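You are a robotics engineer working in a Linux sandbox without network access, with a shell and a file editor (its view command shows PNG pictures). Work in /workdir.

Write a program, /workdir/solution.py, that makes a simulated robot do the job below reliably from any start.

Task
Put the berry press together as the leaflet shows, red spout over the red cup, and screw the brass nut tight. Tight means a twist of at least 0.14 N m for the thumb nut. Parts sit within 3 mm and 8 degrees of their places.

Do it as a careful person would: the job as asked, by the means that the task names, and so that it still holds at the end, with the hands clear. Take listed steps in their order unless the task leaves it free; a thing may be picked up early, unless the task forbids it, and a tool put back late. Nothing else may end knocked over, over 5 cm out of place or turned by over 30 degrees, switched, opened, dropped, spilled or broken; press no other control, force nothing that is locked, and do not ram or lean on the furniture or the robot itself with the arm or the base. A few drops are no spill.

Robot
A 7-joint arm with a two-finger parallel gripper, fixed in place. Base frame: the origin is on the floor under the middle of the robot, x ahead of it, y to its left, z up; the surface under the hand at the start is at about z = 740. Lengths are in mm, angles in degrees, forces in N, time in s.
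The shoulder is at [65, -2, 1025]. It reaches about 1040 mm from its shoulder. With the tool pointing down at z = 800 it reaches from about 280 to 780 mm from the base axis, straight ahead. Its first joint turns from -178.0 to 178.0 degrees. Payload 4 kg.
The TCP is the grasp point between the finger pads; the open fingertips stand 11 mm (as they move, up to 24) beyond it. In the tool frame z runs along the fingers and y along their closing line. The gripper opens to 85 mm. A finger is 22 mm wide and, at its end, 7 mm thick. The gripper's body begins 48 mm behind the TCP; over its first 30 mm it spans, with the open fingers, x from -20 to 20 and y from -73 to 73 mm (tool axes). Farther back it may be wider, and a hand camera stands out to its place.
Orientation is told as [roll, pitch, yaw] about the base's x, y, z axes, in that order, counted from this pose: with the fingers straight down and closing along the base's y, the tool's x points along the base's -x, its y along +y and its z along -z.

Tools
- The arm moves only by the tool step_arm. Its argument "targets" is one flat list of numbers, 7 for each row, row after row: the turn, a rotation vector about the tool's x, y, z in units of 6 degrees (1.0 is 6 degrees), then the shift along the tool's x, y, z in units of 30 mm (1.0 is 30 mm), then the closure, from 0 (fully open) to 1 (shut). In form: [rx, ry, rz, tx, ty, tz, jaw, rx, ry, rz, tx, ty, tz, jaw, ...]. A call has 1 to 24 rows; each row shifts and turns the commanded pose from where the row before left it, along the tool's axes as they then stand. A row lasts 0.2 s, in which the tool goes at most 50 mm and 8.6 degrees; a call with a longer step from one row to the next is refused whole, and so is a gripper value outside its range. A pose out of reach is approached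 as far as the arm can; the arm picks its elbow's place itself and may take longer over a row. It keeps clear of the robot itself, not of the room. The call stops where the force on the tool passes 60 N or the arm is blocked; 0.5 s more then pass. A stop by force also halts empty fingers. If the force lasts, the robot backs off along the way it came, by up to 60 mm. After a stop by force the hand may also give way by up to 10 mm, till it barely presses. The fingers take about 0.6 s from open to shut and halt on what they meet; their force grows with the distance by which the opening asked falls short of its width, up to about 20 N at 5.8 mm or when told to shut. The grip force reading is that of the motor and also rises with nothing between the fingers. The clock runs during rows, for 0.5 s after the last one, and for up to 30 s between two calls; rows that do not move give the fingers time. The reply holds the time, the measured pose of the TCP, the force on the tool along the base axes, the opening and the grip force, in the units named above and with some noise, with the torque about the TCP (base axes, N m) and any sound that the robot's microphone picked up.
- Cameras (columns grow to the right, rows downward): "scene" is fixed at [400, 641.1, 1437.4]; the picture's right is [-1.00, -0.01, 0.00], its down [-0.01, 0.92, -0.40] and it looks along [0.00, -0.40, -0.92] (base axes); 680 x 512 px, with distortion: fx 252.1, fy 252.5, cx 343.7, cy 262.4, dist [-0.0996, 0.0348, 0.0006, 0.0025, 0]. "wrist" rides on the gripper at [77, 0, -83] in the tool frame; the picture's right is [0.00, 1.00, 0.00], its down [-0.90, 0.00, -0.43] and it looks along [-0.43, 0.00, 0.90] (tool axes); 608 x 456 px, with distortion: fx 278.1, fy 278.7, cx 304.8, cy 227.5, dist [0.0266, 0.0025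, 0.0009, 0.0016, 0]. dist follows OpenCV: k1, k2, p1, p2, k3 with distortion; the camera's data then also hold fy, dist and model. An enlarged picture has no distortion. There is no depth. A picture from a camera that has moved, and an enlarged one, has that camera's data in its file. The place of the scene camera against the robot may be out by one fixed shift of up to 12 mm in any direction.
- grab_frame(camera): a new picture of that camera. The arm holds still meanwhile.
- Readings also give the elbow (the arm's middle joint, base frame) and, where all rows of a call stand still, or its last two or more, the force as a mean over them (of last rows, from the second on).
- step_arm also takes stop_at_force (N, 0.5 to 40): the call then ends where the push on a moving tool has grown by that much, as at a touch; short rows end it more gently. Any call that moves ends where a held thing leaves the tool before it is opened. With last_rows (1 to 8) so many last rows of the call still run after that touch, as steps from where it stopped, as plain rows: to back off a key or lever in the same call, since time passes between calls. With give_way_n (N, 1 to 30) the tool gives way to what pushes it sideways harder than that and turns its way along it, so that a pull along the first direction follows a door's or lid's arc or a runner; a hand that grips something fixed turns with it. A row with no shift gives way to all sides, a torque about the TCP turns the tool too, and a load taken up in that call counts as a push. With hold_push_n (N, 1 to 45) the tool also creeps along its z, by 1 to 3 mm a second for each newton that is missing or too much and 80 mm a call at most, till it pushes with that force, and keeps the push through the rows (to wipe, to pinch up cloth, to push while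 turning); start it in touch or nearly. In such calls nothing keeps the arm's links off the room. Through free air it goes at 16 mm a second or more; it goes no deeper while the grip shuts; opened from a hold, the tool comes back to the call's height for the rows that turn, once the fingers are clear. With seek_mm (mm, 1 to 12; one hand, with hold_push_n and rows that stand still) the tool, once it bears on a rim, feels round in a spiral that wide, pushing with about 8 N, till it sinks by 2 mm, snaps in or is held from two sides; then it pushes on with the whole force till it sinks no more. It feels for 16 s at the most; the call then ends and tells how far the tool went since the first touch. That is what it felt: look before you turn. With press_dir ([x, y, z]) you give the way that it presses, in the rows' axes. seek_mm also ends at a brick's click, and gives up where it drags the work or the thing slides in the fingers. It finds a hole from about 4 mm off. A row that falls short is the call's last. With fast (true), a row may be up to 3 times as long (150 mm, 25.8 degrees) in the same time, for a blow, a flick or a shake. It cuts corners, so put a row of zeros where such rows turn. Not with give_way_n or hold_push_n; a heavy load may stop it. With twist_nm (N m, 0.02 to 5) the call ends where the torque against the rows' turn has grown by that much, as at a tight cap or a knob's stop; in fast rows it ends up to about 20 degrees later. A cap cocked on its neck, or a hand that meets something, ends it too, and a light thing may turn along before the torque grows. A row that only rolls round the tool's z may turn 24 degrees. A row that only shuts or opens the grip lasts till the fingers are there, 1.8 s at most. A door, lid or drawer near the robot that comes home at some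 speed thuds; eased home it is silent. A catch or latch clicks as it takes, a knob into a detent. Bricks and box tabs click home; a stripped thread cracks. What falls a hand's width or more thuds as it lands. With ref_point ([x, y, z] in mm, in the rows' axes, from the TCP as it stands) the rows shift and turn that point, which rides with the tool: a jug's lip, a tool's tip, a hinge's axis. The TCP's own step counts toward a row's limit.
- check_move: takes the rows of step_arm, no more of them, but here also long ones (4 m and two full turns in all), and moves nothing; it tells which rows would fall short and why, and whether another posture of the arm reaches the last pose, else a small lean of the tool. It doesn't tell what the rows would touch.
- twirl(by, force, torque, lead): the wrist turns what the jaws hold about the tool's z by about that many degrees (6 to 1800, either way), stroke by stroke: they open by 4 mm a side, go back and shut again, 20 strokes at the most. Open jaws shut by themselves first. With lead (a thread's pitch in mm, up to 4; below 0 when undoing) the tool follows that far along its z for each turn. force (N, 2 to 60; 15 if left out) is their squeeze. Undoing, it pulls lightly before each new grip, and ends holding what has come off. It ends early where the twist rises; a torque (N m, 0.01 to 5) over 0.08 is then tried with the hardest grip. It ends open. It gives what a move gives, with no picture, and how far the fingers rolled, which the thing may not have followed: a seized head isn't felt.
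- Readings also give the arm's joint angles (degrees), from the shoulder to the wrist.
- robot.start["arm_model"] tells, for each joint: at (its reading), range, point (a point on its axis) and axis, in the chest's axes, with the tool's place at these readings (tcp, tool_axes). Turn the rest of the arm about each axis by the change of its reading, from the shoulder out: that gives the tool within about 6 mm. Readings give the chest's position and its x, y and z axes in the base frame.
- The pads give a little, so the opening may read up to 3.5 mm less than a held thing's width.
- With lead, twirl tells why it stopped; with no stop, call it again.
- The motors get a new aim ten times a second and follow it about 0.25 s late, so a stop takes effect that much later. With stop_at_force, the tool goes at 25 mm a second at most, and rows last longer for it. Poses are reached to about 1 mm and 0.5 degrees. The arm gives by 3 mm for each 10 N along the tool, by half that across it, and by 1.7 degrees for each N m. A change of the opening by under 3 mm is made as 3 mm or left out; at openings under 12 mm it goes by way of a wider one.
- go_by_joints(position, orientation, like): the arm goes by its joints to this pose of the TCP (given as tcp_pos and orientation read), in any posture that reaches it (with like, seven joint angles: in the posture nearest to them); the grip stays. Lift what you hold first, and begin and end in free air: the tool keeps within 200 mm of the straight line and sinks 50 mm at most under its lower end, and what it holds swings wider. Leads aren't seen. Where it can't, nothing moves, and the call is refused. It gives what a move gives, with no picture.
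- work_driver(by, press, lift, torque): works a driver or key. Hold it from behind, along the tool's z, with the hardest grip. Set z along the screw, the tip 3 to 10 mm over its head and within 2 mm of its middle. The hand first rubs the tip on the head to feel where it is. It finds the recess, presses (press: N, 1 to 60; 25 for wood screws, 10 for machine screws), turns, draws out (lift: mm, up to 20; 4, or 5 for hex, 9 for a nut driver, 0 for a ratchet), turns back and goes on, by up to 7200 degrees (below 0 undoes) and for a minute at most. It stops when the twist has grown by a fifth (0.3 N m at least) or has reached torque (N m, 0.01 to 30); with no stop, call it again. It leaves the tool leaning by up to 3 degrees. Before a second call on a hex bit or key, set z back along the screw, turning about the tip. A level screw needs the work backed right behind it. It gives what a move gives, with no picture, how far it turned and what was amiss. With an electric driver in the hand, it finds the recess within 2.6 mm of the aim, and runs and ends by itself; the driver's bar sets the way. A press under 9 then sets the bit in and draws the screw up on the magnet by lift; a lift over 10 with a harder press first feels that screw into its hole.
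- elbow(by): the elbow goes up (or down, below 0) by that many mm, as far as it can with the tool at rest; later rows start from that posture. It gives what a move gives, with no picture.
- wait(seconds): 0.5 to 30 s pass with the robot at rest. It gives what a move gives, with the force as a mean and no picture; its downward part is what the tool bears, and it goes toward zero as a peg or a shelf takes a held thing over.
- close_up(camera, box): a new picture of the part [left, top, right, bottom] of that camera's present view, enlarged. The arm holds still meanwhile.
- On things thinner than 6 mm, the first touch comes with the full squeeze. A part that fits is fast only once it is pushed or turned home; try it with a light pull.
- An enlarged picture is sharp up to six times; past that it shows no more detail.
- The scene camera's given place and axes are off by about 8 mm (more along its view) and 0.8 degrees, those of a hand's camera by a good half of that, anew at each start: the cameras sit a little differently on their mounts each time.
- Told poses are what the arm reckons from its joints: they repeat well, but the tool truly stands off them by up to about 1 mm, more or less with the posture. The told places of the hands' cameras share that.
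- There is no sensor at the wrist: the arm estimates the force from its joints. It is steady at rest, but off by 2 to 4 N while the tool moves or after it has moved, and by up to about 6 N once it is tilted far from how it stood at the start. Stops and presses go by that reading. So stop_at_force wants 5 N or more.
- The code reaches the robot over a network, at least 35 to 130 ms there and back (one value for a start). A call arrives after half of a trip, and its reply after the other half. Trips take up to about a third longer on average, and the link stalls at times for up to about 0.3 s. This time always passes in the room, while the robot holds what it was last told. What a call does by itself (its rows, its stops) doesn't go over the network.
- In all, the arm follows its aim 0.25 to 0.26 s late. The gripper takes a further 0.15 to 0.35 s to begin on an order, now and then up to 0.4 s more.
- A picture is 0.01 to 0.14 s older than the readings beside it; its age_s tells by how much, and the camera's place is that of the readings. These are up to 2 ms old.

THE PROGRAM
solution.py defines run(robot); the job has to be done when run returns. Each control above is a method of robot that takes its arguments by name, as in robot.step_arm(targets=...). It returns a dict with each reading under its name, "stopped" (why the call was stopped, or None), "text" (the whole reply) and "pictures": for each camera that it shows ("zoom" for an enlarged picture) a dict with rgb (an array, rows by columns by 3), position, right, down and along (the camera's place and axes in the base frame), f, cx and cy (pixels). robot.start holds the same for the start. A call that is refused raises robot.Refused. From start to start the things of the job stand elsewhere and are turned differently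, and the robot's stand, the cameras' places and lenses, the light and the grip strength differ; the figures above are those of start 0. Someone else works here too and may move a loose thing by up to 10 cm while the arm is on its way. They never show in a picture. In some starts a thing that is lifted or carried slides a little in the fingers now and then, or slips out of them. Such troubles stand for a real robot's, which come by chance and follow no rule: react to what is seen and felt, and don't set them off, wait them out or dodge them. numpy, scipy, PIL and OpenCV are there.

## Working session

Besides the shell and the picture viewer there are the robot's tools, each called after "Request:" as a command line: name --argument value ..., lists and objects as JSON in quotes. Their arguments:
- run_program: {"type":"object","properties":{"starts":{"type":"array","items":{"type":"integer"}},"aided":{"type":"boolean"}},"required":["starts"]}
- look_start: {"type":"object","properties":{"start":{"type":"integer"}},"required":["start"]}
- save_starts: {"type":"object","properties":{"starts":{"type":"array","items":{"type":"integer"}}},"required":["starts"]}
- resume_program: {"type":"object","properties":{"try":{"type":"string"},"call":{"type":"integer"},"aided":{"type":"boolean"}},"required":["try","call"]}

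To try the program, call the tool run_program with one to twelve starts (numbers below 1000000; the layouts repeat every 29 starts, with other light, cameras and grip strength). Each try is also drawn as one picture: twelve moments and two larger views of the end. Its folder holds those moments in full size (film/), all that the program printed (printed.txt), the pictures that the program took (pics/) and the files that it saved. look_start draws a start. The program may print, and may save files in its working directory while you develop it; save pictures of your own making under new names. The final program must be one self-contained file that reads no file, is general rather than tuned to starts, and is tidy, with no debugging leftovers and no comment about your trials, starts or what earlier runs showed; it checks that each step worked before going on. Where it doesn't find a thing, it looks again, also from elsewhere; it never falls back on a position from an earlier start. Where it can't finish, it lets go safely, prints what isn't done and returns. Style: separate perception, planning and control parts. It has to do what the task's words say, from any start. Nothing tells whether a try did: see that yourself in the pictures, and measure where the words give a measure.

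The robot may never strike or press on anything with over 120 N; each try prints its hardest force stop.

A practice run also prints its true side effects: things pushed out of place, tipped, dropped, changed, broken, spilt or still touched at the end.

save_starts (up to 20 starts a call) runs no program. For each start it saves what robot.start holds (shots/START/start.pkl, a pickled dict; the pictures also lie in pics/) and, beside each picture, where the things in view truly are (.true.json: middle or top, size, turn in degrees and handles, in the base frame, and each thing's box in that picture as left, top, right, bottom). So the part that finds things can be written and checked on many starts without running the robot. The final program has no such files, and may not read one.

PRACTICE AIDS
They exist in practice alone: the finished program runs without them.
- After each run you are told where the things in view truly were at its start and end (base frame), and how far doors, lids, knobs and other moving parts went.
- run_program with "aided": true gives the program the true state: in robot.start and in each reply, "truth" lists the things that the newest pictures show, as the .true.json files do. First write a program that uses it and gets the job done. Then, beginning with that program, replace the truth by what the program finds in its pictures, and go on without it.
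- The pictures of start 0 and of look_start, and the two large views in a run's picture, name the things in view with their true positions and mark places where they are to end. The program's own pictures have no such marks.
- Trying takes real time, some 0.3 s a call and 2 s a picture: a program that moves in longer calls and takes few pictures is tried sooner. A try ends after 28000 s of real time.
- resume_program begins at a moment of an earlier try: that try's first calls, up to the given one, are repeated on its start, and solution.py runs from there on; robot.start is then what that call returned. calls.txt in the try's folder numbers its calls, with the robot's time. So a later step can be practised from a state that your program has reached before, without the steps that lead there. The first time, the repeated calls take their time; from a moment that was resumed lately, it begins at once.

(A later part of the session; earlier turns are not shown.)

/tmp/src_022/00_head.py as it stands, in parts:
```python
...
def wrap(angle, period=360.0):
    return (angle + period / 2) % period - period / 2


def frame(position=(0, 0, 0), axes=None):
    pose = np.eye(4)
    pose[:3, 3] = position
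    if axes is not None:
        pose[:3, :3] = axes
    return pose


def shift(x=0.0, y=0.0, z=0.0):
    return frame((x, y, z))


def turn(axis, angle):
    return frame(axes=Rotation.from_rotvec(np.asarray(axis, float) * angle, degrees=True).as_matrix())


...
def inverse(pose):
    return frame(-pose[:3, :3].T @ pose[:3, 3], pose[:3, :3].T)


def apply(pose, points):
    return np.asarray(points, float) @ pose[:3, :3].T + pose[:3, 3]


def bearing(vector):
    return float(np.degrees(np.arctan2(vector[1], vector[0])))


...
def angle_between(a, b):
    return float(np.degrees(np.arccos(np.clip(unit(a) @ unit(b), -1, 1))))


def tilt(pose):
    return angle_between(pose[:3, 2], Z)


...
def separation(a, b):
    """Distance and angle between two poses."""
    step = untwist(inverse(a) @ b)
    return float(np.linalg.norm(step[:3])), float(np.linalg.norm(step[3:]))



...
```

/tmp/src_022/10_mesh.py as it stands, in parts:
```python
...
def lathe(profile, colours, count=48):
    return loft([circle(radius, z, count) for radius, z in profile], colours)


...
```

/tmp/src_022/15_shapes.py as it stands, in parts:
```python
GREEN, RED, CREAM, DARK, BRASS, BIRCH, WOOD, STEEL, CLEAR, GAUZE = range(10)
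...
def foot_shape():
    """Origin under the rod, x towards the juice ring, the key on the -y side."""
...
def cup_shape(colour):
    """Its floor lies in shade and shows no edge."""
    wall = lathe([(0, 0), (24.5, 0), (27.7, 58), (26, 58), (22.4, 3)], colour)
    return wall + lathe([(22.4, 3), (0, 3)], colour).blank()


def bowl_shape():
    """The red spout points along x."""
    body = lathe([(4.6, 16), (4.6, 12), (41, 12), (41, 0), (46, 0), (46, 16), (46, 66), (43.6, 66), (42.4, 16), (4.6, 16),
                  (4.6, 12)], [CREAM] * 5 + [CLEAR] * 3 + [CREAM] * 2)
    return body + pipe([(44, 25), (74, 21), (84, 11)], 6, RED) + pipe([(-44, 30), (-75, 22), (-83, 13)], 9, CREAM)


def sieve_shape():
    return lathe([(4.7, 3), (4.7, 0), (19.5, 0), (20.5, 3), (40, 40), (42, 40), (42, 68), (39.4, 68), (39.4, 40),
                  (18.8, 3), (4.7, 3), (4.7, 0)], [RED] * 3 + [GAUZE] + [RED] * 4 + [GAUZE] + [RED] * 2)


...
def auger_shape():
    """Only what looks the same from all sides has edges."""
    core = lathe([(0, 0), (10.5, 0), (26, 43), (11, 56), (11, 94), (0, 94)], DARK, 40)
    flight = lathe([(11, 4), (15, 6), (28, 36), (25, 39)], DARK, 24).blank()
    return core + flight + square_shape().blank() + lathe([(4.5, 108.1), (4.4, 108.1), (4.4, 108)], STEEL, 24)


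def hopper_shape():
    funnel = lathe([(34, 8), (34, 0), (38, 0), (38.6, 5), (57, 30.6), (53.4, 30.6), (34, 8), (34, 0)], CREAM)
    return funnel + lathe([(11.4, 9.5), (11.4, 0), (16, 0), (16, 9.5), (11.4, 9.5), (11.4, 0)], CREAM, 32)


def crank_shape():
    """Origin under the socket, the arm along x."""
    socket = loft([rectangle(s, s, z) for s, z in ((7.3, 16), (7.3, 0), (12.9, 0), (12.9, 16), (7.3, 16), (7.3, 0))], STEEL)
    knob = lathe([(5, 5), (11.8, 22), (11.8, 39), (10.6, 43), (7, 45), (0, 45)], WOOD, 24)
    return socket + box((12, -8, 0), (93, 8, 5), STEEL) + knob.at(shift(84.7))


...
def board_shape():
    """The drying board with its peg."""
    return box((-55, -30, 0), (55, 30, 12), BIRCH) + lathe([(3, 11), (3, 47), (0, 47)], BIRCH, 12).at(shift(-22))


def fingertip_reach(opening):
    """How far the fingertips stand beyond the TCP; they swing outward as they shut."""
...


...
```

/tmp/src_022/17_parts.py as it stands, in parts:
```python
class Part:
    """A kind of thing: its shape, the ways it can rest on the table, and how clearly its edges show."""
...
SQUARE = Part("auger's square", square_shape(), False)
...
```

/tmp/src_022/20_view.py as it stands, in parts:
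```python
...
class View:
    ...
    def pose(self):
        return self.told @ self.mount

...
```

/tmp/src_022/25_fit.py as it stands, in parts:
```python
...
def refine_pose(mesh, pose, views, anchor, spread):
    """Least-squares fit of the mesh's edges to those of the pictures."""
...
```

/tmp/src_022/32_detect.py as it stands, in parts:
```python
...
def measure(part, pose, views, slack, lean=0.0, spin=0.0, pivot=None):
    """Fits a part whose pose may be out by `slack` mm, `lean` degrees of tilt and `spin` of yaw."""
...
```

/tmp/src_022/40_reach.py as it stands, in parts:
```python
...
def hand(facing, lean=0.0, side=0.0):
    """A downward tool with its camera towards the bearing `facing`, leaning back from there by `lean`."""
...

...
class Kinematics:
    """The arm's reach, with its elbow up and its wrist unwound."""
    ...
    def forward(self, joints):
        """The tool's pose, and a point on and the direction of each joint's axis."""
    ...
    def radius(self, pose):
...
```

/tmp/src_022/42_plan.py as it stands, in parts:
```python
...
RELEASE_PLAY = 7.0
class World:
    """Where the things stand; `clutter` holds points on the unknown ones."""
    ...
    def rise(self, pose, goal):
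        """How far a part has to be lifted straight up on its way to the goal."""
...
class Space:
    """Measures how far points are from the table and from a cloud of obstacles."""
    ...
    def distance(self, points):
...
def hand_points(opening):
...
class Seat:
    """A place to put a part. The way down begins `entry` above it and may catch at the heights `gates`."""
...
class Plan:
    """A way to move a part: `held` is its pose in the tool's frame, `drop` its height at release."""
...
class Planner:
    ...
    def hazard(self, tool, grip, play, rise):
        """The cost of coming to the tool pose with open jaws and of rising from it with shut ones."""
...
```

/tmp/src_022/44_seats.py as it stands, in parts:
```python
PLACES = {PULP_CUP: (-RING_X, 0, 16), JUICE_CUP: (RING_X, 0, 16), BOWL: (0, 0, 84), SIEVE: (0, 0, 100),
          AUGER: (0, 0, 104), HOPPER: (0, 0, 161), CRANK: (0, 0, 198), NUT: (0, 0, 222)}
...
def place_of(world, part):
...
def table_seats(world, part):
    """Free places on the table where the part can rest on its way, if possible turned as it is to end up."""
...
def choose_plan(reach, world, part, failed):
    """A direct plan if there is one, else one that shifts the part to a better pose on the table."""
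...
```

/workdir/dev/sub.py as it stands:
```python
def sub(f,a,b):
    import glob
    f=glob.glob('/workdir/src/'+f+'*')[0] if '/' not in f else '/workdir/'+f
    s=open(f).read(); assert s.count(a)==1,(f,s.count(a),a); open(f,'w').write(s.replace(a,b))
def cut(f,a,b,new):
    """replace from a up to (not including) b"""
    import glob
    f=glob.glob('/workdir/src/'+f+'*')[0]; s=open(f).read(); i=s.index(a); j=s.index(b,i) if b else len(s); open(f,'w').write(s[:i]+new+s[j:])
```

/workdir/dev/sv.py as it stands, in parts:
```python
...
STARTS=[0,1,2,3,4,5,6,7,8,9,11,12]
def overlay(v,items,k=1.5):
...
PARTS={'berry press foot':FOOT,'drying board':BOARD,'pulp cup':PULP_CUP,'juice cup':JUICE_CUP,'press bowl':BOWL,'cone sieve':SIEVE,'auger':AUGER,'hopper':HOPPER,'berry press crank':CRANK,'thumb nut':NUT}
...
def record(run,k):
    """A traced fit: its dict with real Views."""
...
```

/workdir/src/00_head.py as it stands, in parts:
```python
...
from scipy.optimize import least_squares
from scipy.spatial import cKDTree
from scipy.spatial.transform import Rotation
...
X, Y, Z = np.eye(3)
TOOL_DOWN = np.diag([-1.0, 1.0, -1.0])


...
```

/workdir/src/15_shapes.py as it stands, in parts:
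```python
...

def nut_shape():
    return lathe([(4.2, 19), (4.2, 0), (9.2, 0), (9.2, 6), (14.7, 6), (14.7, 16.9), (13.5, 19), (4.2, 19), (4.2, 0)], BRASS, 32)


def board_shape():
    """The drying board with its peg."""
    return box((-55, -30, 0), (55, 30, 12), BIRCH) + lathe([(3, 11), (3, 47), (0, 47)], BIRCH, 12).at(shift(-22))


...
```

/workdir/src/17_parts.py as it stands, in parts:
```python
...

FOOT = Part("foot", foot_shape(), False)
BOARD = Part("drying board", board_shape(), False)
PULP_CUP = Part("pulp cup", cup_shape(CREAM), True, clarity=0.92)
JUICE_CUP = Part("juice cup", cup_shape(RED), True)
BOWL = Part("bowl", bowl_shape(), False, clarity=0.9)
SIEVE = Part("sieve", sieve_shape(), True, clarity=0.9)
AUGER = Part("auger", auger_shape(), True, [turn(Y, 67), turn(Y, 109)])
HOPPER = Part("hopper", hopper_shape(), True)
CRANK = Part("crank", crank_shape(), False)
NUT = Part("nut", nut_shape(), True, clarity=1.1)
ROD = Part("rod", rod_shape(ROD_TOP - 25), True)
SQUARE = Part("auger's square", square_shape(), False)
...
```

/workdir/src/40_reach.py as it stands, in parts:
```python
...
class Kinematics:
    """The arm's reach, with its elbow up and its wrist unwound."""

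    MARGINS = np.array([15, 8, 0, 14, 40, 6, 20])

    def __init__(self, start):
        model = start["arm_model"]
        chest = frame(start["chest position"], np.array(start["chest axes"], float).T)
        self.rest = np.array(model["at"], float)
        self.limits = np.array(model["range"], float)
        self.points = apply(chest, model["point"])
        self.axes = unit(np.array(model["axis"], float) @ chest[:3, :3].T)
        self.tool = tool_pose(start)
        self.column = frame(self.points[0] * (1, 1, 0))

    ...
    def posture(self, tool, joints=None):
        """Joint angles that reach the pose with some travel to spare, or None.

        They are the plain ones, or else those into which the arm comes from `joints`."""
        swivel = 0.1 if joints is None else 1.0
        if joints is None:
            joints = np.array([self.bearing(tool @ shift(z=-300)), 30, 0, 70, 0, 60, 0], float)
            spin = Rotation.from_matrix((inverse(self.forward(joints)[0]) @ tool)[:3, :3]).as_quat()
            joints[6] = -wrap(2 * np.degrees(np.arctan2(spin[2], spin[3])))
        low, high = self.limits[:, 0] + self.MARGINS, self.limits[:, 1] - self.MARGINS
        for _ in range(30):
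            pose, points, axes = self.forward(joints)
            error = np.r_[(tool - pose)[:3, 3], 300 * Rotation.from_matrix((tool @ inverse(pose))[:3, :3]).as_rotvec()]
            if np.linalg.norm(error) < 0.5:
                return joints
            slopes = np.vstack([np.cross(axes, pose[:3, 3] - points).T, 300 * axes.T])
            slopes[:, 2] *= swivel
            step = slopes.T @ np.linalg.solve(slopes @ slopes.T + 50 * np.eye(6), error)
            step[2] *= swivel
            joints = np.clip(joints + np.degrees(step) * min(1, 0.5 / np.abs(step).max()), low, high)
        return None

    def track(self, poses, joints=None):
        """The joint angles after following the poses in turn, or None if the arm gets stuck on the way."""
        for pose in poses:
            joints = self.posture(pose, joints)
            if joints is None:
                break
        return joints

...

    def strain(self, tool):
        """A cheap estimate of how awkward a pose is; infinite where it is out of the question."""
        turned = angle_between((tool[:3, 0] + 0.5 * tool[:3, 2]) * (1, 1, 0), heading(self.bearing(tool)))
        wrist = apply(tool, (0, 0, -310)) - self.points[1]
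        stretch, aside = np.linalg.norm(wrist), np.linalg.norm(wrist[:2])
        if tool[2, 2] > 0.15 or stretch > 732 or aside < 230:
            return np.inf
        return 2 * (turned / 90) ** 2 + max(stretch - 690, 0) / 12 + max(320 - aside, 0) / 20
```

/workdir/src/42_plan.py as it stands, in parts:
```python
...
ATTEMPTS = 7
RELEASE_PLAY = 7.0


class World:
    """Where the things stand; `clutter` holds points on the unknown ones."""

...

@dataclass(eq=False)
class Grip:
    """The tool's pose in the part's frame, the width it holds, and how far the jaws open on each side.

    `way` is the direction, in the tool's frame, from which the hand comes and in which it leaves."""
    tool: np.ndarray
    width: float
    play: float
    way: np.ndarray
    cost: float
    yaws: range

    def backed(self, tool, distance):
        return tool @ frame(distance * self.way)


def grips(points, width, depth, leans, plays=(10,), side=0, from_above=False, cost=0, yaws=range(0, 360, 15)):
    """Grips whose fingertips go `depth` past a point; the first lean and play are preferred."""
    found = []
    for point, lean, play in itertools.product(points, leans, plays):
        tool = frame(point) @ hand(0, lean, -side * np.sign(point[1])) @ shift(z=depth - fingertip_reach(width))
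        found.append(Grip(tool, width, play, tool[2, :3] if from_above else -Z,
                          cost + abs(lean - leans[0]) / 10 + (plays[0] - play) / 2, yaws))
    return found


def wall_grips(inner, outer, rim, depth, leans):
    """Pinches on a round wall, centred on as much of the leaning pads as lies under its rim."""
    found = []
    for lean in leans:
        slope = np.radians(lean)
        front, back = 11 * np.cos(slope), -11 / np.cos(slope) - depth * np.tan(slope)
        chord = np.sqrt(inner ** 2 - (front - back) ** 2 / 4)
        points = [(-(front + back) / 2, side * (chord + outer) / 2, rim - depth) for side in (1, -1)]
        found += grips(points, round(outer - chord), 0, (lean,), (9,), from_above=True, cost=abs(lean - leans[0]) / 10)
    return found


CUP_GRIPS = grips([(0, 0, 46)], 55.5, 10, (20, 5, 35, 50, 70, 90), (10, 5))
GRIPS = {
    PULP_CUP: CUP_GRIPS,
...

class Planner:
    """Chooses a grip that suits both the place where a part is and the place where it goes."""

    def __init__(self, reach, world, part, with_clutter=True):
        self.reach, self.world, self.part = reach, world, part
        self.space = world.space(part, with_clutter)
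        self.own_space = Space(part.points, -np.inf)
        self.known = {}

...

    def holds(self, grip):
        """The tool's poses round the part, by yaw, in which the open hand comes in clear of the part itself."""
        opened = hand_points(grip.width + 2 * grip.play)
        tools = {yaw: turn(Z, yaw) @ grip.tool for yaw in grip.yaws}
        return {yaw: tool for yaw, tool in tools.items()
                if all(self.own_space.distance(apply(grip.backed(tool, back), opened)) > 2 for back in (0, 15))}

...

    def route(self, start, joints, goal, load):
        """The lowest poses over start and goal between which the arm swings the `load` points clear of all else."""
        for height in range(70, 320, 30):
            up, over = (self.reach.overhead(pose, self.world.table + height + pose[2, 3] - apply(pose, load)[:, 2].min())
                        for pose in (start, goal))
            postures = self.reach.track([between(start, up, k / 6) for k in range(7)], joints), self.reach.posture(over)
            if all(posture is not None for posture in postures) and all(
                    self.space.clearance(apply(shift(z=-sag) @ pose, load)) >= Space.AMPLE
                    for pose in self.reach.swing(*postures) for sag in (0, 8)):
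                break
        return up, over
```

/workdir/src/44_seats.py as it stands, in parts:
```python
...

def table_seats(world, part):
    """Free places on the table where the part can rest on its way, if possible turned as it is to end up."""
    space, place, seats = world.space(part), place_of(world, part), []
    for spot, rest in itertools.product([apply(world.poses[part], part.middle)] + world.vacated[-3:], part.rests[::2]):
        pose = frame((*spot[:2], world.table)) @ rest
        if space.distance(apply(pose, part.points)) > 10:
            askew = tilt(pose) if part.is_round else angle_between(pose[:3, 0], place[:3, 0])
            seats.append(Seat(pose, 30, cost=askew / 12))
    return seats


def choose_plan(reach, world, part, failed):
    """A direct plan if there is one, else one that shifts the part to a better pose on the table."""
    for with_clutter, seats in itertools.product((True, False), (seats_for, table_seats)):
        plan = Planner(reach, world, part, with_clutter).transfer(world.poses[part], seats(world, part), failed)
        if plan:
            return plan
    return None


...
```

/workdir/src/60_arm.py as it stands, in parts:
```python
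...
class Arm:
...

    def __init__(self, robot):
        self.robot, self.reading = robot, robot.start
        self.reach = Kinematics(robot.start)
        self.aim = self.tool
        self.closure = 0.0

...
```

View /tmp/g.png

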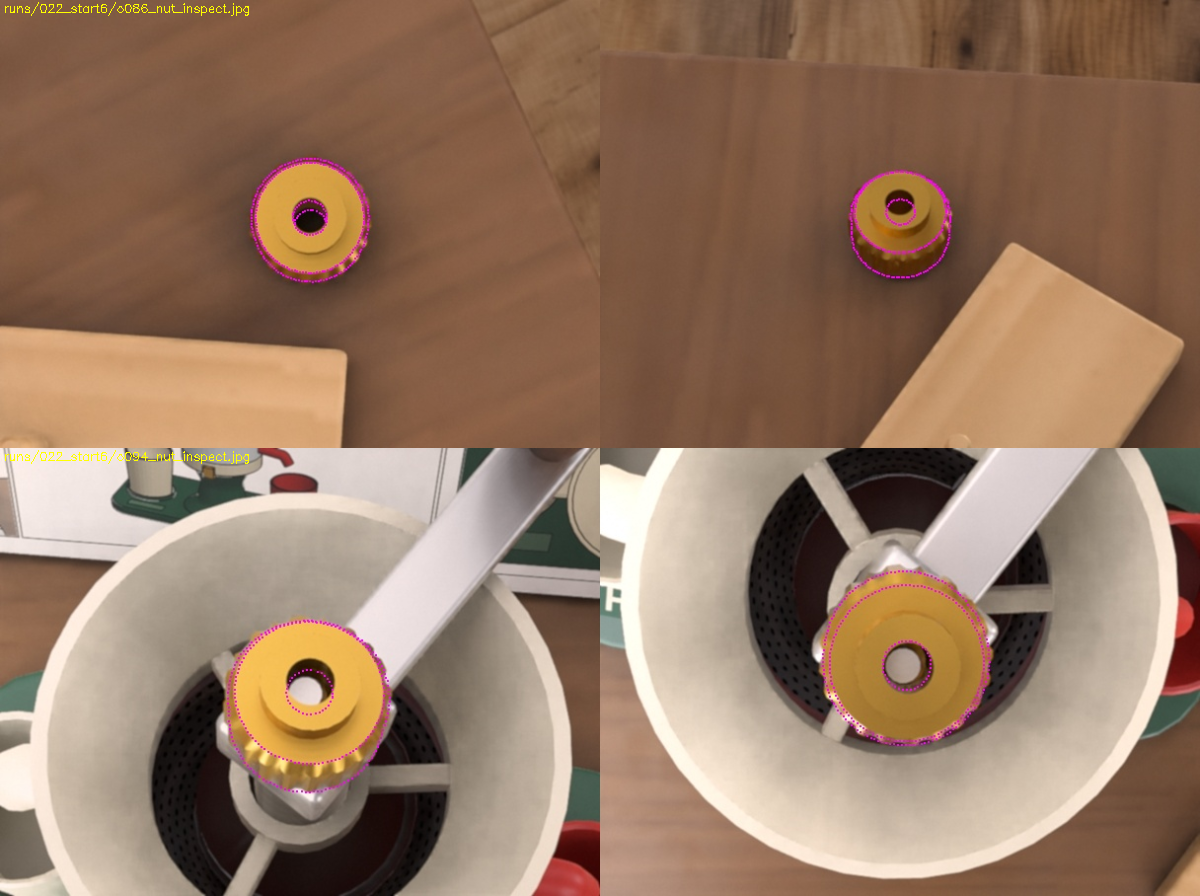

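```bash
cd /workdir; cat > dev/f7.py <<'E'
exec(open('/workdir/dev/sv.py').read())
recs=[record('022_start6',k) for k in (86,94,102)]+[record('022_start3',74)]
def nut(hub=9.2,hh=6,ch=13.5,cz=8.1,r=14.7,top=19,bore=4.2):
    return lathe([(bore, top), (bore, 0), (hub, 0), (hub, hh), (ch, hh), (r, cz), (r, top-2.1), (13.5, top), (bore, top), (bore, 0)], BRASS, 32)
def rate(**k):
    p=Part('nut',nut(**k),True,clarity=1.1); return p,[measure(p,d['fit']@shift(z=25)@turn(X,180) if i<3 else d['fit'],d['views'],2,lean=3) for i,d in enumerate(recs)]
for k in [{},dict(hub=8.7),dict(hub=8.2),dict(hub=9.7),dict(hh=5),dict(hh=7,cz=9.1),dict(ch=13),dict(ch=14),dict(bore=4.5),dict(top=18)]:
    print(k,[f'{f.quality:.2f}' for f in rate(**k)[1]],flush=True)
p,fs=rate()
cv2.imwrite('/tmp/g.png',np.vstack([np.hstack([overlay(v,[(p.mesh,f.pose)],2)[200:700,350:900] for v in d['views'][:2]]) for d,f in zip(recs[:2]+recs[3:],fs[:2]+fs[3:])]))
E
OMP_NUM_THREADS=1 python dev/f7.py
```

```text
{} ['0.75', '0.74', '0.74', '0.74']
{'hub': 8.7} ['0.75', '0.73', '0.74', '0.76']
{'hub': 8.2} ['0.73', '0.71', '0.71', '0.76']
{'hub': 9.7} ['0.72', '0.70', '0.70', '0.73']
{'hh': 5} ['0.77', '0.74', '0.75', '0.84']
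{'hh': 7, 'cz': 9.1} ['0.72', '0.71', '0.72', '0.76']
{'ch': 13} ['0.68', '0.67', '0.69', '0.72']
{'ch': 14} ['0.76', '0.72', '0.72', '0.75']
{'bore': 4.5} ['0.74', '0.73', '0.74', '0.74']
{'top': 18} ['0.72', '0.72', '0.73', '0.69']
```

View /tmp/g.png

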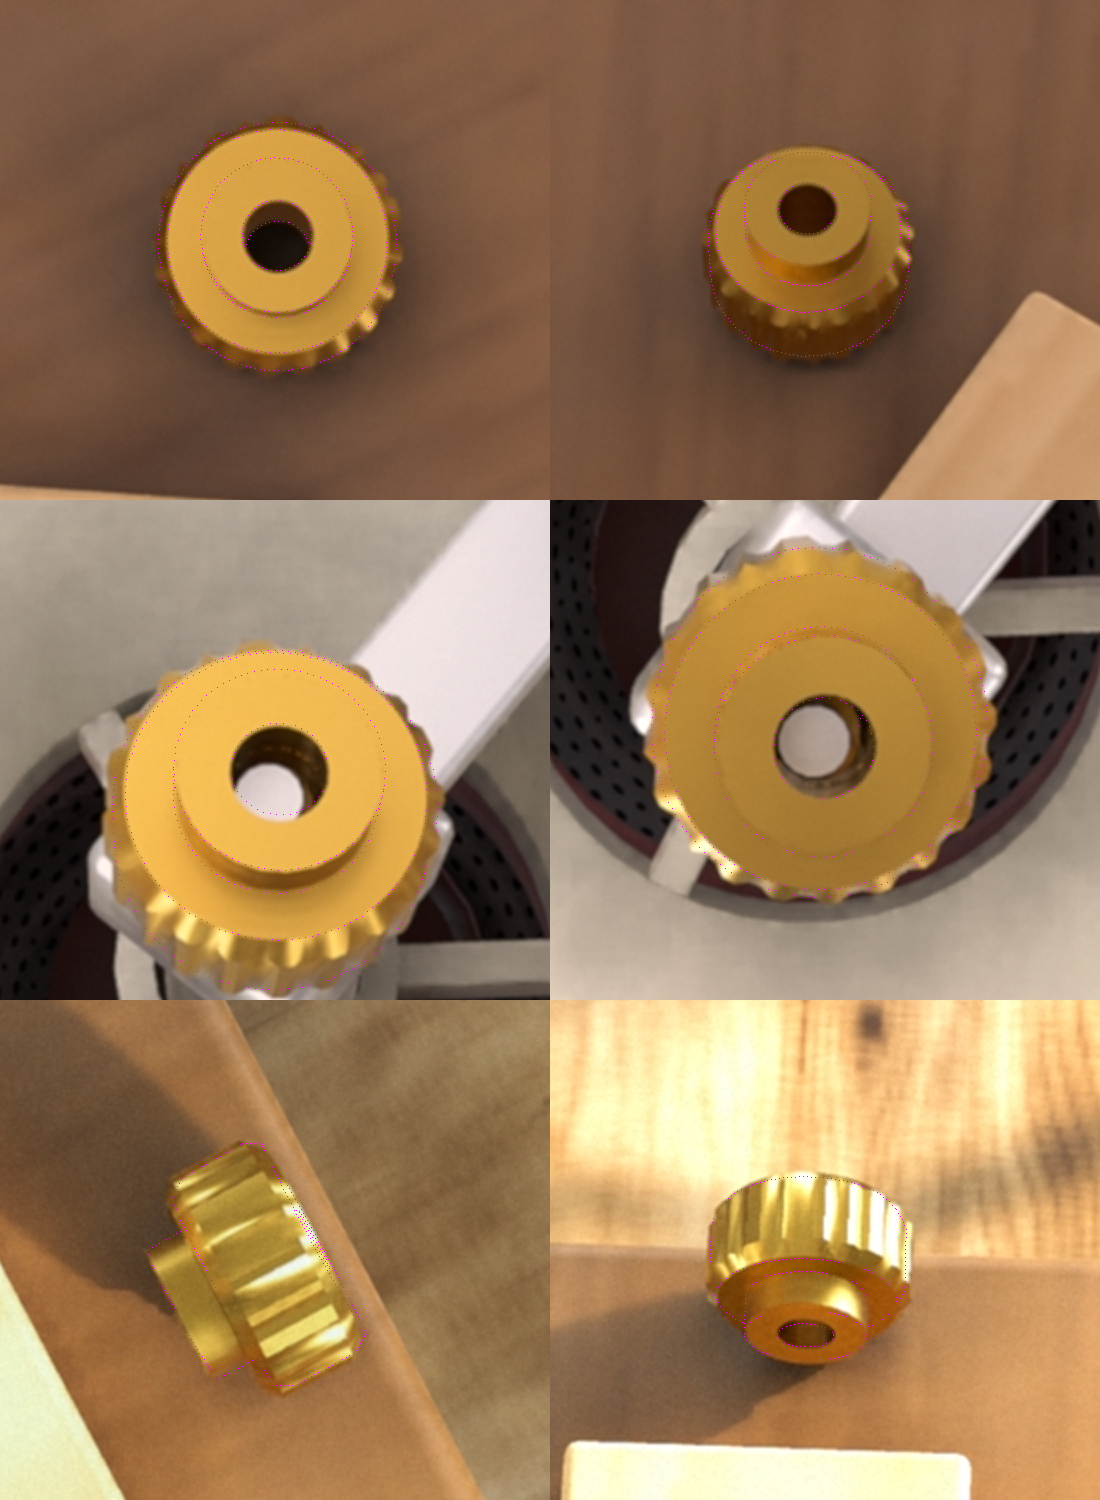

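```bash
cd /workdir; cat > /tmp/ed.py <<'E'
exec(open('/workdir/dev/sub.py').read())
cut('15','def nut_shape','def board_shape','''def hub_shape():
    return lathe([(8, 0), (9, 0), (9, 5), (10, 5)], BRASS, 32)


def nut_shape():
    return lathe([(4.2, 19), (4.2, 0), (9, 0), (9, 5), (13.5, 5), (14.7, 7.1), (14.7, 16.9), (13.5, 19), (4.2, 19), (4.2, 0)],
                 BRASS, 32)


''')
E
python /tmp/ed.py; cat > dev/f6.py <<'E'
exec(open('/workdir/dev/sv.py').read())
import re
HUB=Part('hub',hub_shape(),True)
for f in sorted(glob.glob(f'/workdir/runs/02[0-2]_start*/log.txt')):
    n=0
    for l in open(f):
        m=re.search(r'o(\d+) (inspect|locate) nut s\d.*ttilt (\d+)',l)
        if not m: continue
        n+=1
        if n>2 and int(m.group(3))<100 or n>6: continue
        try: d=record(f.split('/')[-2],int(m.group(1)))
        except Exception as e: continue
        part,views=d['part'],d['views']
        a=measure(part,d['fit'],views,2,lean=3); b=measure(part,a.pose@shift(z=24)@turn(X,180),views,1.5,lean=3)
        h=refine_pose(HUB.mesh,b.pose,views,b.pose,np.full(6,.1))
        print(f.split('/')[-2],m.group(1),'tt',m.group(3),' | '.join(f"{x.quality:.2f} t{tilt(x.pose):.0f} low{apply(x.pose,part.points)[:,2].min()-740:.1f}" for x in (a,b)),f'hub {h.score:.2f}',flush=True)
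E
OMP_NUM_THREADS=1 python dev/f6.py
```

```text
020_start1 73 tt 0 0.84 t0 low-1.3 | 0.66 t180 low3.6 hub 0.10
020_start1 81 tt 0 0.81 t0 low222.3 | 0.66 t179 low227.4 hub 0.11
020_start11 73 tt 0 0.82 t1 low-0.3 | 0.65 t178 low4.3 hub 0.11
020_start11 81 tt 0 0.77 t1 low221.2 | 0.63 t179 low226.5 hub 0.11
021_start0 74 tt 0 0.78 t0 low-1.9 | 0.64 t176 low2.7 hub 0.11
021_start0 82 tt 0 0.81 t1 low220.1 | 0.66 t179 low225.1 hub 0.13
021_start3 73 tt 90 0.58 t33 low2.3 | 0.53 t156 low5.1 hub 0.64
021_start3 90 tt 0 0.00 t72 low250.8 | 0.00 t104 low250.2 hub 0.57
021_start4 76 tt 41 0.64 t41 low0.5 | 0.53 t140 low1.7 hub 0.18
021_start4 84 tt 0 0.80 t0 low220.0 | 0.66 t179 low225.2 hub 0.15
021_start8 80 tt 0 0.80 t0 low-1.7 | 0.67 t174 low2.4 hub 0.14
022_start10 76 tt 0 0.78 t2 low-0.8 | 0.63 t179 low3.8 hub 0.10
022_start10 84 tt 0 0.77 t0 low219.3 | 0.62 t179 low224.2 hub 0.12
022_start3 74 tt 90 0.85 t89 low-1.2 | 0.69 t91 low-1.3 hub 0.45
022_start3 82 tt 0 0.80 t2 low219.8 | 0.65 t178 low224.9 hub 0.13
022_start5 98 tt 0 0.68 t7 low10.3 | 0.56 t170 low14.1 hub 0.12
022_start5 106 tt 0 0.77 t0 low220.6 | 0.61 t177 low225.0 hub 0.11
022_start6 81 tt 23 0.80 t24 low-2.4 | 0.61 t156 low0.3 hub 0.14
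022_start6 85 tt 180 0.00 t57 low-0.2 | 0.00 t123 low-1.7 hub 0.17
022_start6 86 tt 180 0.78 t1 low-6.8 | 0.78 t180 low-1.6 hub 0.43
022_start6 94 tt 176 0.75 t4 low208.0 | 0.75 t176 low212.4 hub 0.43
022_start6 102 tt 176 0.76 t4 low208.6 | 0.75 t176 low212.8 hub 0.42
022_start6 106 tt 176 0.75 t4 low207.9 | 0.75 t176 low212.2 hub 0.44
022_start7 78 tt 0 0.80 t1 low-0.8 | 0.65 t178 low3.8 hub 0.04
022_start7 86 tt 0 0.78 t4 low221.2 | 0.63 t177 low225.7 hub 0.01
022_start8 85 tt 0 0.76 t0 low-1.4 | 0.65 t174 low2.2 hub 0.15
022_start8 93 tt 0 0.81 t2 low221.2 | 0.65 t178 low226.2 hub 0.11
022_start9 78 tt 0 0.81 t1 low0.2 | 0.65 t179 low4.8 hub 0.09
022_start9 86 tt 0 0.74 t1 low219.9 | 0.59 t179 low224.9 hub 0.07
```

```bash
cd /workdir; cat > /tmp/ed.py <<'E'
exec(open('/workdir/dev/sub.py').read())
sub('15','''def hub_shape():
    return lathe([(8, 0), (9, 0), (9, 5), (10, 5)], BRASS, 32)


''','')
sub('00','TOOL_DOWN = np.diag([-1.0, 1.0, -1.0])','TOOL_DOWN = np.diag([-1.0, 1.0, -1.0])\nOVERTURN = np.diag([-1.0, 1.0, -1.0, 1.0])')
cut('17','FOOT = Part','ROD = Part','''FOOT = Part("foot", foot_shape(), False)
BOARD = Part("drying board", board_shape(), False)
PULP_CUP = Part("pulp cup", cup_shape(CREAM), True, [turn(Y, 87), OVERTURN], clarity=0.92)
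JUICE_CUP = Part("juice cup", cup_shape(RED), True, [turn(Y, 87), OVERTURN])
BOWL = Part("bowl", bowl_shape(), False, [turn(X, 90), turn(X, -90), OVERTURN], clarity=0.9)
SIEVE = Part("sieve", sieve_shape(), True, [turn(Y, 61), turn(Y, 90), OVERTURN], clarity=0.9)
AUGER = Part("auger", auger_shape(), True, [turn(Y, 67), turn(Y, 109)])
HOPPER = Part("hopper", hopper_shape(), True, [OVERTURN])
CRANK = Part("crank", crank_shape(), False, [turn(X, 90), turn(X, -90), turn(Y, 159)])
NUT = Part("nut", nut_shape(), True, [turn(Y, 90), OVERTURN], clarity=1.1)
''')
# reach
cut('40','    MARGINS =','    def __init__','''    MARGINS = np.array([15, 8, 0, 14, 40, 6, 20])
    MAST_LIMIT = 82.0

''')
sub('40','''        self.limits = np.array(model["range"], float)
''','''        self.low, self.high = np.array(model["range"], float).T + (self.MARGINS, -self.MARGINS)
        self.high[0] = min(self.high[0], self.MAST_LIMIT)
''')
cut('40','        They are the plain ones','    def track','''        They are the plain ones, or else those into which the arm comes from `joints`. The elbow swivels
        out of the way where the first joint would take it into the robot's own mast."""
        freedom = np.array([1, 1, 0.1 if joints is None else 1, 1, 1, 1, 1])
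        if joints is None:
            joints = np.array([min(self.bearing(tool @ shift(z=-300)), self.high[0]), 30, 0, 70, 0, 60, 0], float)
            spin = Rotation.from_matrix((inverse(self.forward(joints)[0]) @ tool)[:3, :3]).as_quat()
            joints[6] = -wrap(2 * np.degrees(np.arctan2(spin[2], spin[3])))
        for _ in range(30):
            pose, points, axes = self.forward(joints)
            error = np.r_[(tool - pose)[:3, 3], 300 * Rotation.from_matrix((tool @ inverse(pose))[:3, :3]).as_rotvec()]
            if np.linalg.norm(error) < 0.5:
                return joints
            slopes = np.vstack([np.cross(axes, pose[:3, 3] - points).T, 300 * axes.T])
            for weights in (freedom, np.array([0, 1, 1, 1, 1, 1, 1])):
                step = slopes.T @ np.linalg.solve(slopes * weights ** 2 @ slopes.T + 50 * np.eye(6), error) * weights ** 2
                if joints[0] < self.high[0] or step[0] < 0:
                    break
            joints = np.clip(joints + np.degrees(step) * min(1, 0.5 / np.abs(step).max()), self.low, self.high)
        return None

''')
cut('40','    def strain',None,'''    def strain(self, tools):
        """A cheap estimate of how awkward poses are; infinite where they are out of the question."""
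        def bearings(vectors):
            return np.degrees(np.arctan2(vectors[..., 1], vectors[..., 0]))

        ahead, along, place = tools[..., :3, 0], tools[..., :3, 2], tools[..., :3, 3] - self.points[1]
        turned, wrist = wrap(bearings(ahead + 0.5 * along) - bearings(place)), place - 310 * along
        stretch, aside = np.linalg.norm(wrist, axis=-1), np.linalg.norm(wrist[..., :2], axis=-1)
        cost = 2 * (turned / 90) ** 2 + np.maximum(stretch - 690, 0) / 12 + np.maximum(320 - aside, 0) / 20 \\
            + np.maximum(bearings(wrist) - self.high[0], 0) / 8
        return np.where((along[..., 2] > 0.15) | (stretch > 732) | (aside < 230), np.inf, cost)
''')
cut('42','@dataclass(eq=False)\nclass Grip','@dataclass(eq=False)\nclass Seat','''@dataclass(eq=False)
class Grip:
    """The tool's pose in the part's frame, the width it holds, and how far the jaws open on each side.

    `way` is the direction, in the tool's frame, from which the hand comes and in which it leaves."""
    tool: np.ndarray
    width: float
    play: float
    way: np.ndarray
    cost: float

    def backed(self, tool, distance):
        return tool @ frame(distance * self.way)


def grips(points, width, depth, leans, plays=(10, 5), side=0, from_above=False, cost=0):
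    """Grips whose fingertips go `depth` past a point; the first lean and play are preferred."""
    found = []
    for point, lean, play in itertools.product(points, leans, plays):
        tool = frame(point) @ hand(0, lean, -side * np.sign(point[1])) @ shift(z=depth - fingertip_reach(width))
        found.append(Grip(tool, width, play, tool[2, :3] if from_above else -Z,
                          cost + min(abs(lean - leans[0]) / 10, 7) + (plays[0] - play) / 2))
    return found


def wall_grips(inner, outer, rim, depth, leans):
    """Pinches on a round wall, centred on as much of the leaning pads as lies under its rim."""
    found = []
    for lean in leans:
        slope = np.radians(abs(lean))
        front, back = 11 * np.cos(slope), -11 / np.cos(slope) - depth * np.tan(slope)
        chord = np.sqrt(inner ** 2 - (front - back) ** 2 / 4)
        points = [(-np.sign(lean) * (front + back) / 2, side * (chord + outer) / 2, rim - depth) for side in (1, -1)]
        found += grips(points, round(outer - chord), 0, (lean,), (9,), from_above=True, cost=abs(lean - leans[0]) / 10)
    return found


def placed(found, yaws=(0,), base=np.eye(4)):
    """Copies of grips, turned about the z of the frame `base`."""
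    return [replace(grip, tool=base @ turn(Z, yaw) @ grip.tool) for grip in found for yaw in yaws]


ALL_ROUND = range(0, 360, 15)
CUP_GRIPS = grips([(0, 0, 46)], 55.5, 10, (20, 5, 35, 50, 70, 90)) + grips([(0, 0, 30)], 54, 8, range(-180, 180, 15), cost=3)
GRIPS = {
    PULP_CUP: CUP_GRIPS,
    JUICE_CUP: CUP_GRIPS,
    BOWL: placed(wall_grips(43.6, 46, 66, 16, (40, 30, 50, 20, -30, -45)), ALL_ROUND)
    + placed(wall_grips(41, 46, 0, 3, (45, 35, -35, -45)), ALL_ROUND, OVERTURN),
    SIEVE: wall_grips(39.4, 42, 68, 13, (40, 30, 50, 20, 5, -15, -30, -45))
    + placed(grips([(0, 0, -6)], 45, 0, (60, 45, 30, 0, -30, -45), (12,)), base=OVERTURN),
    AUGER: grips([(0, 0, 80)], 22, 9, (25, 10, 40, 55, 70, 82, 95, -20, -45), (12, 6)),
    HOPPER: grips([(0, 55, 30.6), (0, -55, 30.6)], 4, 17, (0, 15, -15), (9,), side=37),
    CRANK: placed(grips([(0, 0, 10)], 26, 5.5, (0, 10, -10)) + grips([(0, 0, 11)], 26, 4.5, (20, -20, 30, -30), cost=2), (0, 180))
    + placed(grips([(0, 0, 12)], 26, 3, (0, 10, 20, -10, -20), cost=3), (90, 270))
    + placed(grips([(0, 0, 32)], 23.6, 4, (50, 65, 35, 80, 10, -35, -50, -65), cost=12), range(0, 360, 45), shift(84.7)),
    NUT: grips([(0, 0, 11.5)], 29, 5, (8, 0, 18, -15)) + grips([(0, 0, 12.5)], 29, 4, (30, 45, 60, 75, -30, -45), cost=2.5)
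    + grips([(0, 0, 11)], 29, 3, (*range(90, 200, 15), *range(-150, -50, 15)), cost=3),
}


@cache
def usable_grips(part):
    """The grips in which the open hand comes in clear of the part itself."""
    space = Space(part.points, -np.inf)
    return [grip for grip in GRIPS[part] if all(
        space.distance(apply(grip.backed(grip.tool, back), hand_points(grip.width + 2 * grip.play))) > 2 for back in (0, 15))]


''')
sub('42','''        self.own_space = Space(part.points, -np.inf)
''','')
cut('42','    def holds','    def route','''    def alike(self, pose):
        """The poses that the part can't be told from."""
        return pose @ SPINS if self.part.is_round else pose[None]

    def strain(self, tools, grip):
        """The arm's strain at many tool poses; infinite where the hand would be in the table."""
        lowest = (tools[:, 2, :3] @ hand_corners(grip.width).T).min(axis=1) + tools[:, 2, 3]
        return np.where(lowest > self.world.table + 1, self.reach.strain(tools), np.inf)

    def best_take(self, pose, grip, rise, failed, limit):
        """The cost and the tool's pose of the best way to take the part with this grip."""
        tools = self.alike(pose) @ grip.tool
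        return cheapest(tools, self.strain(tools, grip) + likeness(tools, failed), limit,
                        lambda tool: self.hazard(tool, grip, grip.play, rise))

    def best_put(self, seats, grip, failed, limit):
        """The cost, the tool's pose, the seat and the drop of the best way to put the part down."""
        options, costs = [], []
        for drop, seat in itertools.product(DROPS, seats):
            tools = shift(z=drop) @ self.alike(seat.pose) @ grip.tool
            options += [(tool, seat, drop) for tool in tools]
            costs.append(self.strain(tools, grip) + likeness(tools, failed) + seat.cost + drop / 1.5)
        return cheapest(options, np.concatenate(costs), limit,
                        lambda option: self.hazard(option[0], grip, RELEASE_PLAY, option[1].entry - option[2]))

    def transfer(self, pose, seats, failed):
        """The best plan from the pose to one of the seats, unlike the `failed` tool poses; None if there is none."""
        best, least = None, np.inf
        for grip in sorted(usable_grips(self.part), key=lambda grip: grip.cost) if seats else ():
            limit = least - grip.cost - min(seat.cost for seat in seats)
            take_cost, source = self.best_take(pose, grip, self.world.rise(pose, seats[0].pose), failed, limit)
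            if source is not None:
                put_cost, option = self.best_put(seats, grip, failed, least - grip.cost - take_cost)
                if option is not None:
                    (target, seat, drop), held, least = option, inverse(source) @ pose, grip.cost + take_cost + put_cost
                    best = Plan(least, grip, held, replace(seat, pose=shift(z=-drop) @ target @ held), drop)
        return best

    def refuge(self, held, grip, seats):
        """The best of the seats for a part that is already in the jaws, or None."""
        option = self.best_put(seats, replace(grip, tool=inverse(held)), [], np.inf)[1] if seats else None
        return option and replace(option[1], pose=shift(z=-option[2]) @ option[0] @ held)

''')
sub('42','''class Planner:''','''def cheapest(options, costs, limit, surcharge):
    """The least total under the limit of an option's cost and its dear-to-reckon surcharge, and that option."""
    best = None
    for index in np.argsort(costs):
        if costs[index] >= limit:
            break
        total = costs[index] + surcharge(options[index])
        if total < limit:
            best, limit = options[index], total
    return limit, best


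def likeness(tools, others):
    """A cost for each tool pose that grows with the number of `others` near it."""
    return sum(4 * (np.linalg.norm((tools - other)[:, :3, 3], axis=1) < 150)
               * (np.linalg.norm((tools - other)[:, :3, :3], axis=(1, 2)) < 0.5) for other in others)


class Planner:''')
sub('42','''@dataclass(eq=False)
class Grip''','''@cache
def hand_corners(opening):
    points = hand_points(opening)
    return points[ConvexHull(points).vertices]


@dataclass(eq=False)
class Grip''')
sub('42','RELEASE_PLAY = 7.0\n','RELEASE_PLAY = 7.0\nDROPS = (0, 4, 8, 14)\nALL_ROUND = range(0, 360, 15)\nSPINS = np.array([turn(Z, yaw) for yaw in ALL_ROUND])\n')
sub('42','ALL_ROUND = range(0, 360, 15)\nCUP_GRIPS','CUP_GRIPS')
sub('00','import cKDTree','import ConvexHull, cKDTree')
cut('44','def table_seats','def choose_plan','''def table_seats(world, part):
    """Free places on the table where the part can rest on its way; upright, roomy and rightly turned ones are cheap."""
    space, place, now, seats = world.space(part), place_of(world, part), world.poses[part], []
    spots = [apply(now, part.middle)]
    for spot in reversed(world.vacated):
        spots += [spot] * all(np.linalg.norm((spot - other)[:2]) > 50 for other in spots)
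    for spot, rest in itertools.product(spots, part.rests):
        pose = frame((*spot[:2], world.table)) @ rest
        if space.distance(apply(pose, part.points)) > 10 and not (spot is spots[0] and part.is_turned_alike(pose, now)):
            askew = 0 if part.is_round else angle_between(pose[:3, 0], place[:3, 0])
            crowding = max(130 - space.tree.query(apply(pose, part.middle))[0], 0)
            seats.append(Seat(pose, 30, cost=tilt(pose) / 5 + askew / 12 + crowding / 25))
    return seats


''')
sub('17','''

FOOT = Part''','''
    def is_turned_alike(self, pose, other):
        return (angle_between(pose[:3, 2], other[:3, 2]) if self.is_round else separation(pose, other)[1]) < 25


FOOT = Part''')
E
python /tmp/ed.py; cat > dev/p4.py <<'E'
"""Random dropped poses: how many transfers does the planner need?"""
exec(open('/workdir/dev/sv.py').read())
rng=np.random.default_rng(int(sys.argv[1])); names=sys.argv[3:]
def load(s):
    W,C=pickle.load(open(f'/workdir/dev/world{s}.pkl','rb')); K=Kinematics(pickle.load(open(f'/workdir/shots/{s}/start.pkl','rb')))
    w=World(740); w.poses={p:shift(z=max(0,740-apply(W[p.name],p.points)[:,2].min()))@W[p.name] for p in PARTS.values()}; L=apply(inverse(w.poses[FOOT]),C); w.clutter=C[(np.abs(L[:,0])>160)|(np.abs(L[:,1])>90)]
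    return K,w
for part in [p for p in PLACES if p.name.split()[0] in names]:
    kinds={}
    for r in part.rests: kinds.setdefault(round(tilt(r)),[]).append(r)
    for kind,rs in kinds.items():
        if kind==0: continue
        o=[]; t0=time.time()
        for n in range(int(sys.argv[2])):
            s=rng.choice(STARTS); K,w=load(s)
            for p in PLACES:
                w.vacated.append(apply(w.poses[p],p.middle))
                if p is part: break
                w.poses[p]=place_of(w,p)
            w.poses[SQUARE]=w.poses[AUGER]; sp=w.space(part)
            while True:
                a=rng.random(); c=w.vacated[-1]*a+(1-a)*w.poses[FOOT][:3,3]+rng.normal(size=3)*50
                pose=frame((c[0],c[1],740))@turn(Z,rng.random()*360)@rs[rng.integers(len(rs))]
                if sp.distance(apply(pose,part.points))>3 and np.any(np.abs(apply(inverse(w.poses[FOOT]),c)[:2])>(128,62)): break
            w.poses[part]=pose; d=f'{s}:'
            for step in range(6):
                pl=choose_plan(K,w,part,[])
                if pl is None: d+=f'NONE(gap{sp.distance(apply(pose,part.points)):.0f},r{K.radius(pose):.0f})'; break
                w.vacated.append(apply(w.poses[part],part.middle)); w.poses[part]=pl.seat.pose
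                if pl.seat.gates: d+='P'; break
                d+=f'{tilt(pl.seat.pose):.0f}>'
            o.append(d)
        print(part.name,kind,f'{(time.time()-t0)/len(o):.0f}s',' '.join(o),flush=True)
E
export OMP_NUM_THREADS=1; (python dev/p1.py 0 1 2 3 4 5 6 7 8 9 11 12 > /tmp/p1.txt 2>&1 &) ; timeout 550 python dev/p4.py 0 8 juice nut sieve; cat /tmp/p1.txt
```

```text
juice cup 87 3s 11:P 0:P 5:P 9:87>87>87>87>87>87> 1:P 9:87>P 3:P 12:P
juice cup 180 3s 8:87>P 3:87>P 6:87>P 5:87>P 4:87>P 3:87>P 5:87>P 8:87>P
sieve 61 2s 6:P 3:NONE(gap14,r550) 0:P 4:P 1:P 9:P 12:P 8:P
sieve 90 4s 6:P 0:90>P 3:90>P 4:P 12:90>90>90>90>90>90> 12:90>90>90>90>90>90> 9:90>90>90>90>90>90> 9:P
sieve 180 6s 9:90>90>90>90>90>90> 8:90>90>P 1:90>P 11:90>90>90>90>90>90> 0:90>P 0:90>P 2:90>90>90>90>90>90> 11:90>90>P
nut 90 1s 11:P 3:NONE(gap12,r727) 9:P 1:90>P 0:90>P 5:P 11:P 8:P
nut 180 22s 5:180>180>180>180>180>180> 12:180>180>180>180>180>180> 8:NONE(gap10,r594) 5:180>180>180>180>180>180> 9:180>180>180>180>180>180> 5:180>180>180>180>180>180> 4:180>180>180>180>180>180> 3:180>180>180>180>180>180>
0 9 pulp  c0 -6/20>-41/20 | juice c1 -41/20>35/20 | bowl c3 29/40>-30/40 | sieve c8 -4/40>-15/40 d8 | auger c2 -3/25>-3/25 | hoppe c0 41/37>22/37 | crank c8 17/20>58/20 | nut c0 -4/8>-3/8 6
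1 4 pulp  c0 3/20>-44/20 | juice c0 7/20>32/20 | bowl c3 26/40>-49/40 | sieve c8 -2/40>-18/40 d8 | auger c2 -22/25>-6/25 | hoppe c1 -59/37>-16/37 | crank c8 -2/20>-6/20 S2 | nut c0 0/8>-6/8 12
2 6 pulp  c11 -1/35>-51/35 n | juice c1 -53/20>27/20 | bowl c6 61/40>-103/40 | sieve c8 9/40>22/40 d8 | auger c2 -43/25>3/25 | hoppe c0 -28/37>-21/37 | crank c6 70/0>3/0 S1 | nut c0 -7/8>3/8 0
3 5 pulp  c1 8/20>-48/20 | juice c0 -5/20>28/20 | bowl c3 39/40>-38/40 | sieve c8 19/40>-23/40 d8 | auger c3 50/25>5/25 | hoppe c0 -57/37>-5/37 | crank c6 2/0>4/0 S1 | nut c1 -48/8>4/8 6
4 4 pulp  c1 -7/20>-49/20 | juice c0 6/20>26/20 | bowl c2 -30/40>22/40 | sieve c8 4/40>21/40 d8 | auger c2 35/25>3/25 | hoppe c0 44/37>29/37 | crank c8 -50/20>-27/20 S1 | nut c2 44/18>3/18 18
5 7 pulp  c1 21/20>-59/20 | juice c0 -19/20>16/20 | bowl c2 4/40>-3/40 | sieve c8 11/40>11/40 d8 | auger c2 -26/25>8/25 | hoppe c1 46/37>50/37 | crank c7 -9/20>53/20 | nut c7 34/8>-7/8 6
6 6 pulp  c1 -2/20>-49/20 | juice c0 21/20>28/20 | bowl c20 -52/40>66/40 d4 | sieve c8 2/40>-23/40 d8 | auger c11 -177/65>20/55 | hoppe c0 -36/37>-5/37 | crank c5 -18/0>-56/0 S1 | nut c9 -92/8>4/8 0
7 8 pulp  c1 9/20>-47/20 | juice c0 -7/20>29/20 | bowl c8 -71/40>48/40 S4 | sieve c8 40/40>-21/40 d8 | auger c2 37/25>6/25 | hoppe c0 -27/37>-19/37 | crank c8 111/0>-54/0 S1 | nut c0 -6/8>6/8 0
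8 6 pulp  c1 16/20>-45/20 | juice c0 6/20>31/20 | bowl c2 8/40>12/40 | sieve c8 -1/40>-19/40 d8 | auger c18 -57/27>54/82 d8 | hoppe c0 -10/37>-33/37 | crank c8 47/20>-37/20 S1 | nut c0 -4/8>-7/8 12
9 6 pulp  c0 -0/20>18/20 | juice c2 5/5>31/5 | bowl c6 -55/40>57/40 | sieve c8 27/40>-2/40 d8 | auger c3 -55/25>9/25 | hoppe c0 -35/37>-31/37 | crank c6 -42/0>24/0 S1 | nut c1 61/8>-6/8 0
11 5 pulp  c1 0/20>-47/20 | juice c0 -1/20>27/20 | bowl c2 -9/40>8/40 | sieve c8 5/40>-23/40 d8 | auger c2 2/25>5/25 | hoppe c0 35/37>31/37 | crank c8 56/20>-26/20 S1 | nut c2 -16/18>5/18 18
12 5 pulp  c1 -4/20>-63/20 | juice c0 5/20>12/20 | bowl c5 -55/40>38/40 | sieve c8 6/40>8/40 d8 | auger c3 -49/25>4/25 | hoppe c0 -36/37>-37/37 | crank c9 -2/10>-71/10 S1 | nut c0 3/8>4/8 6
```

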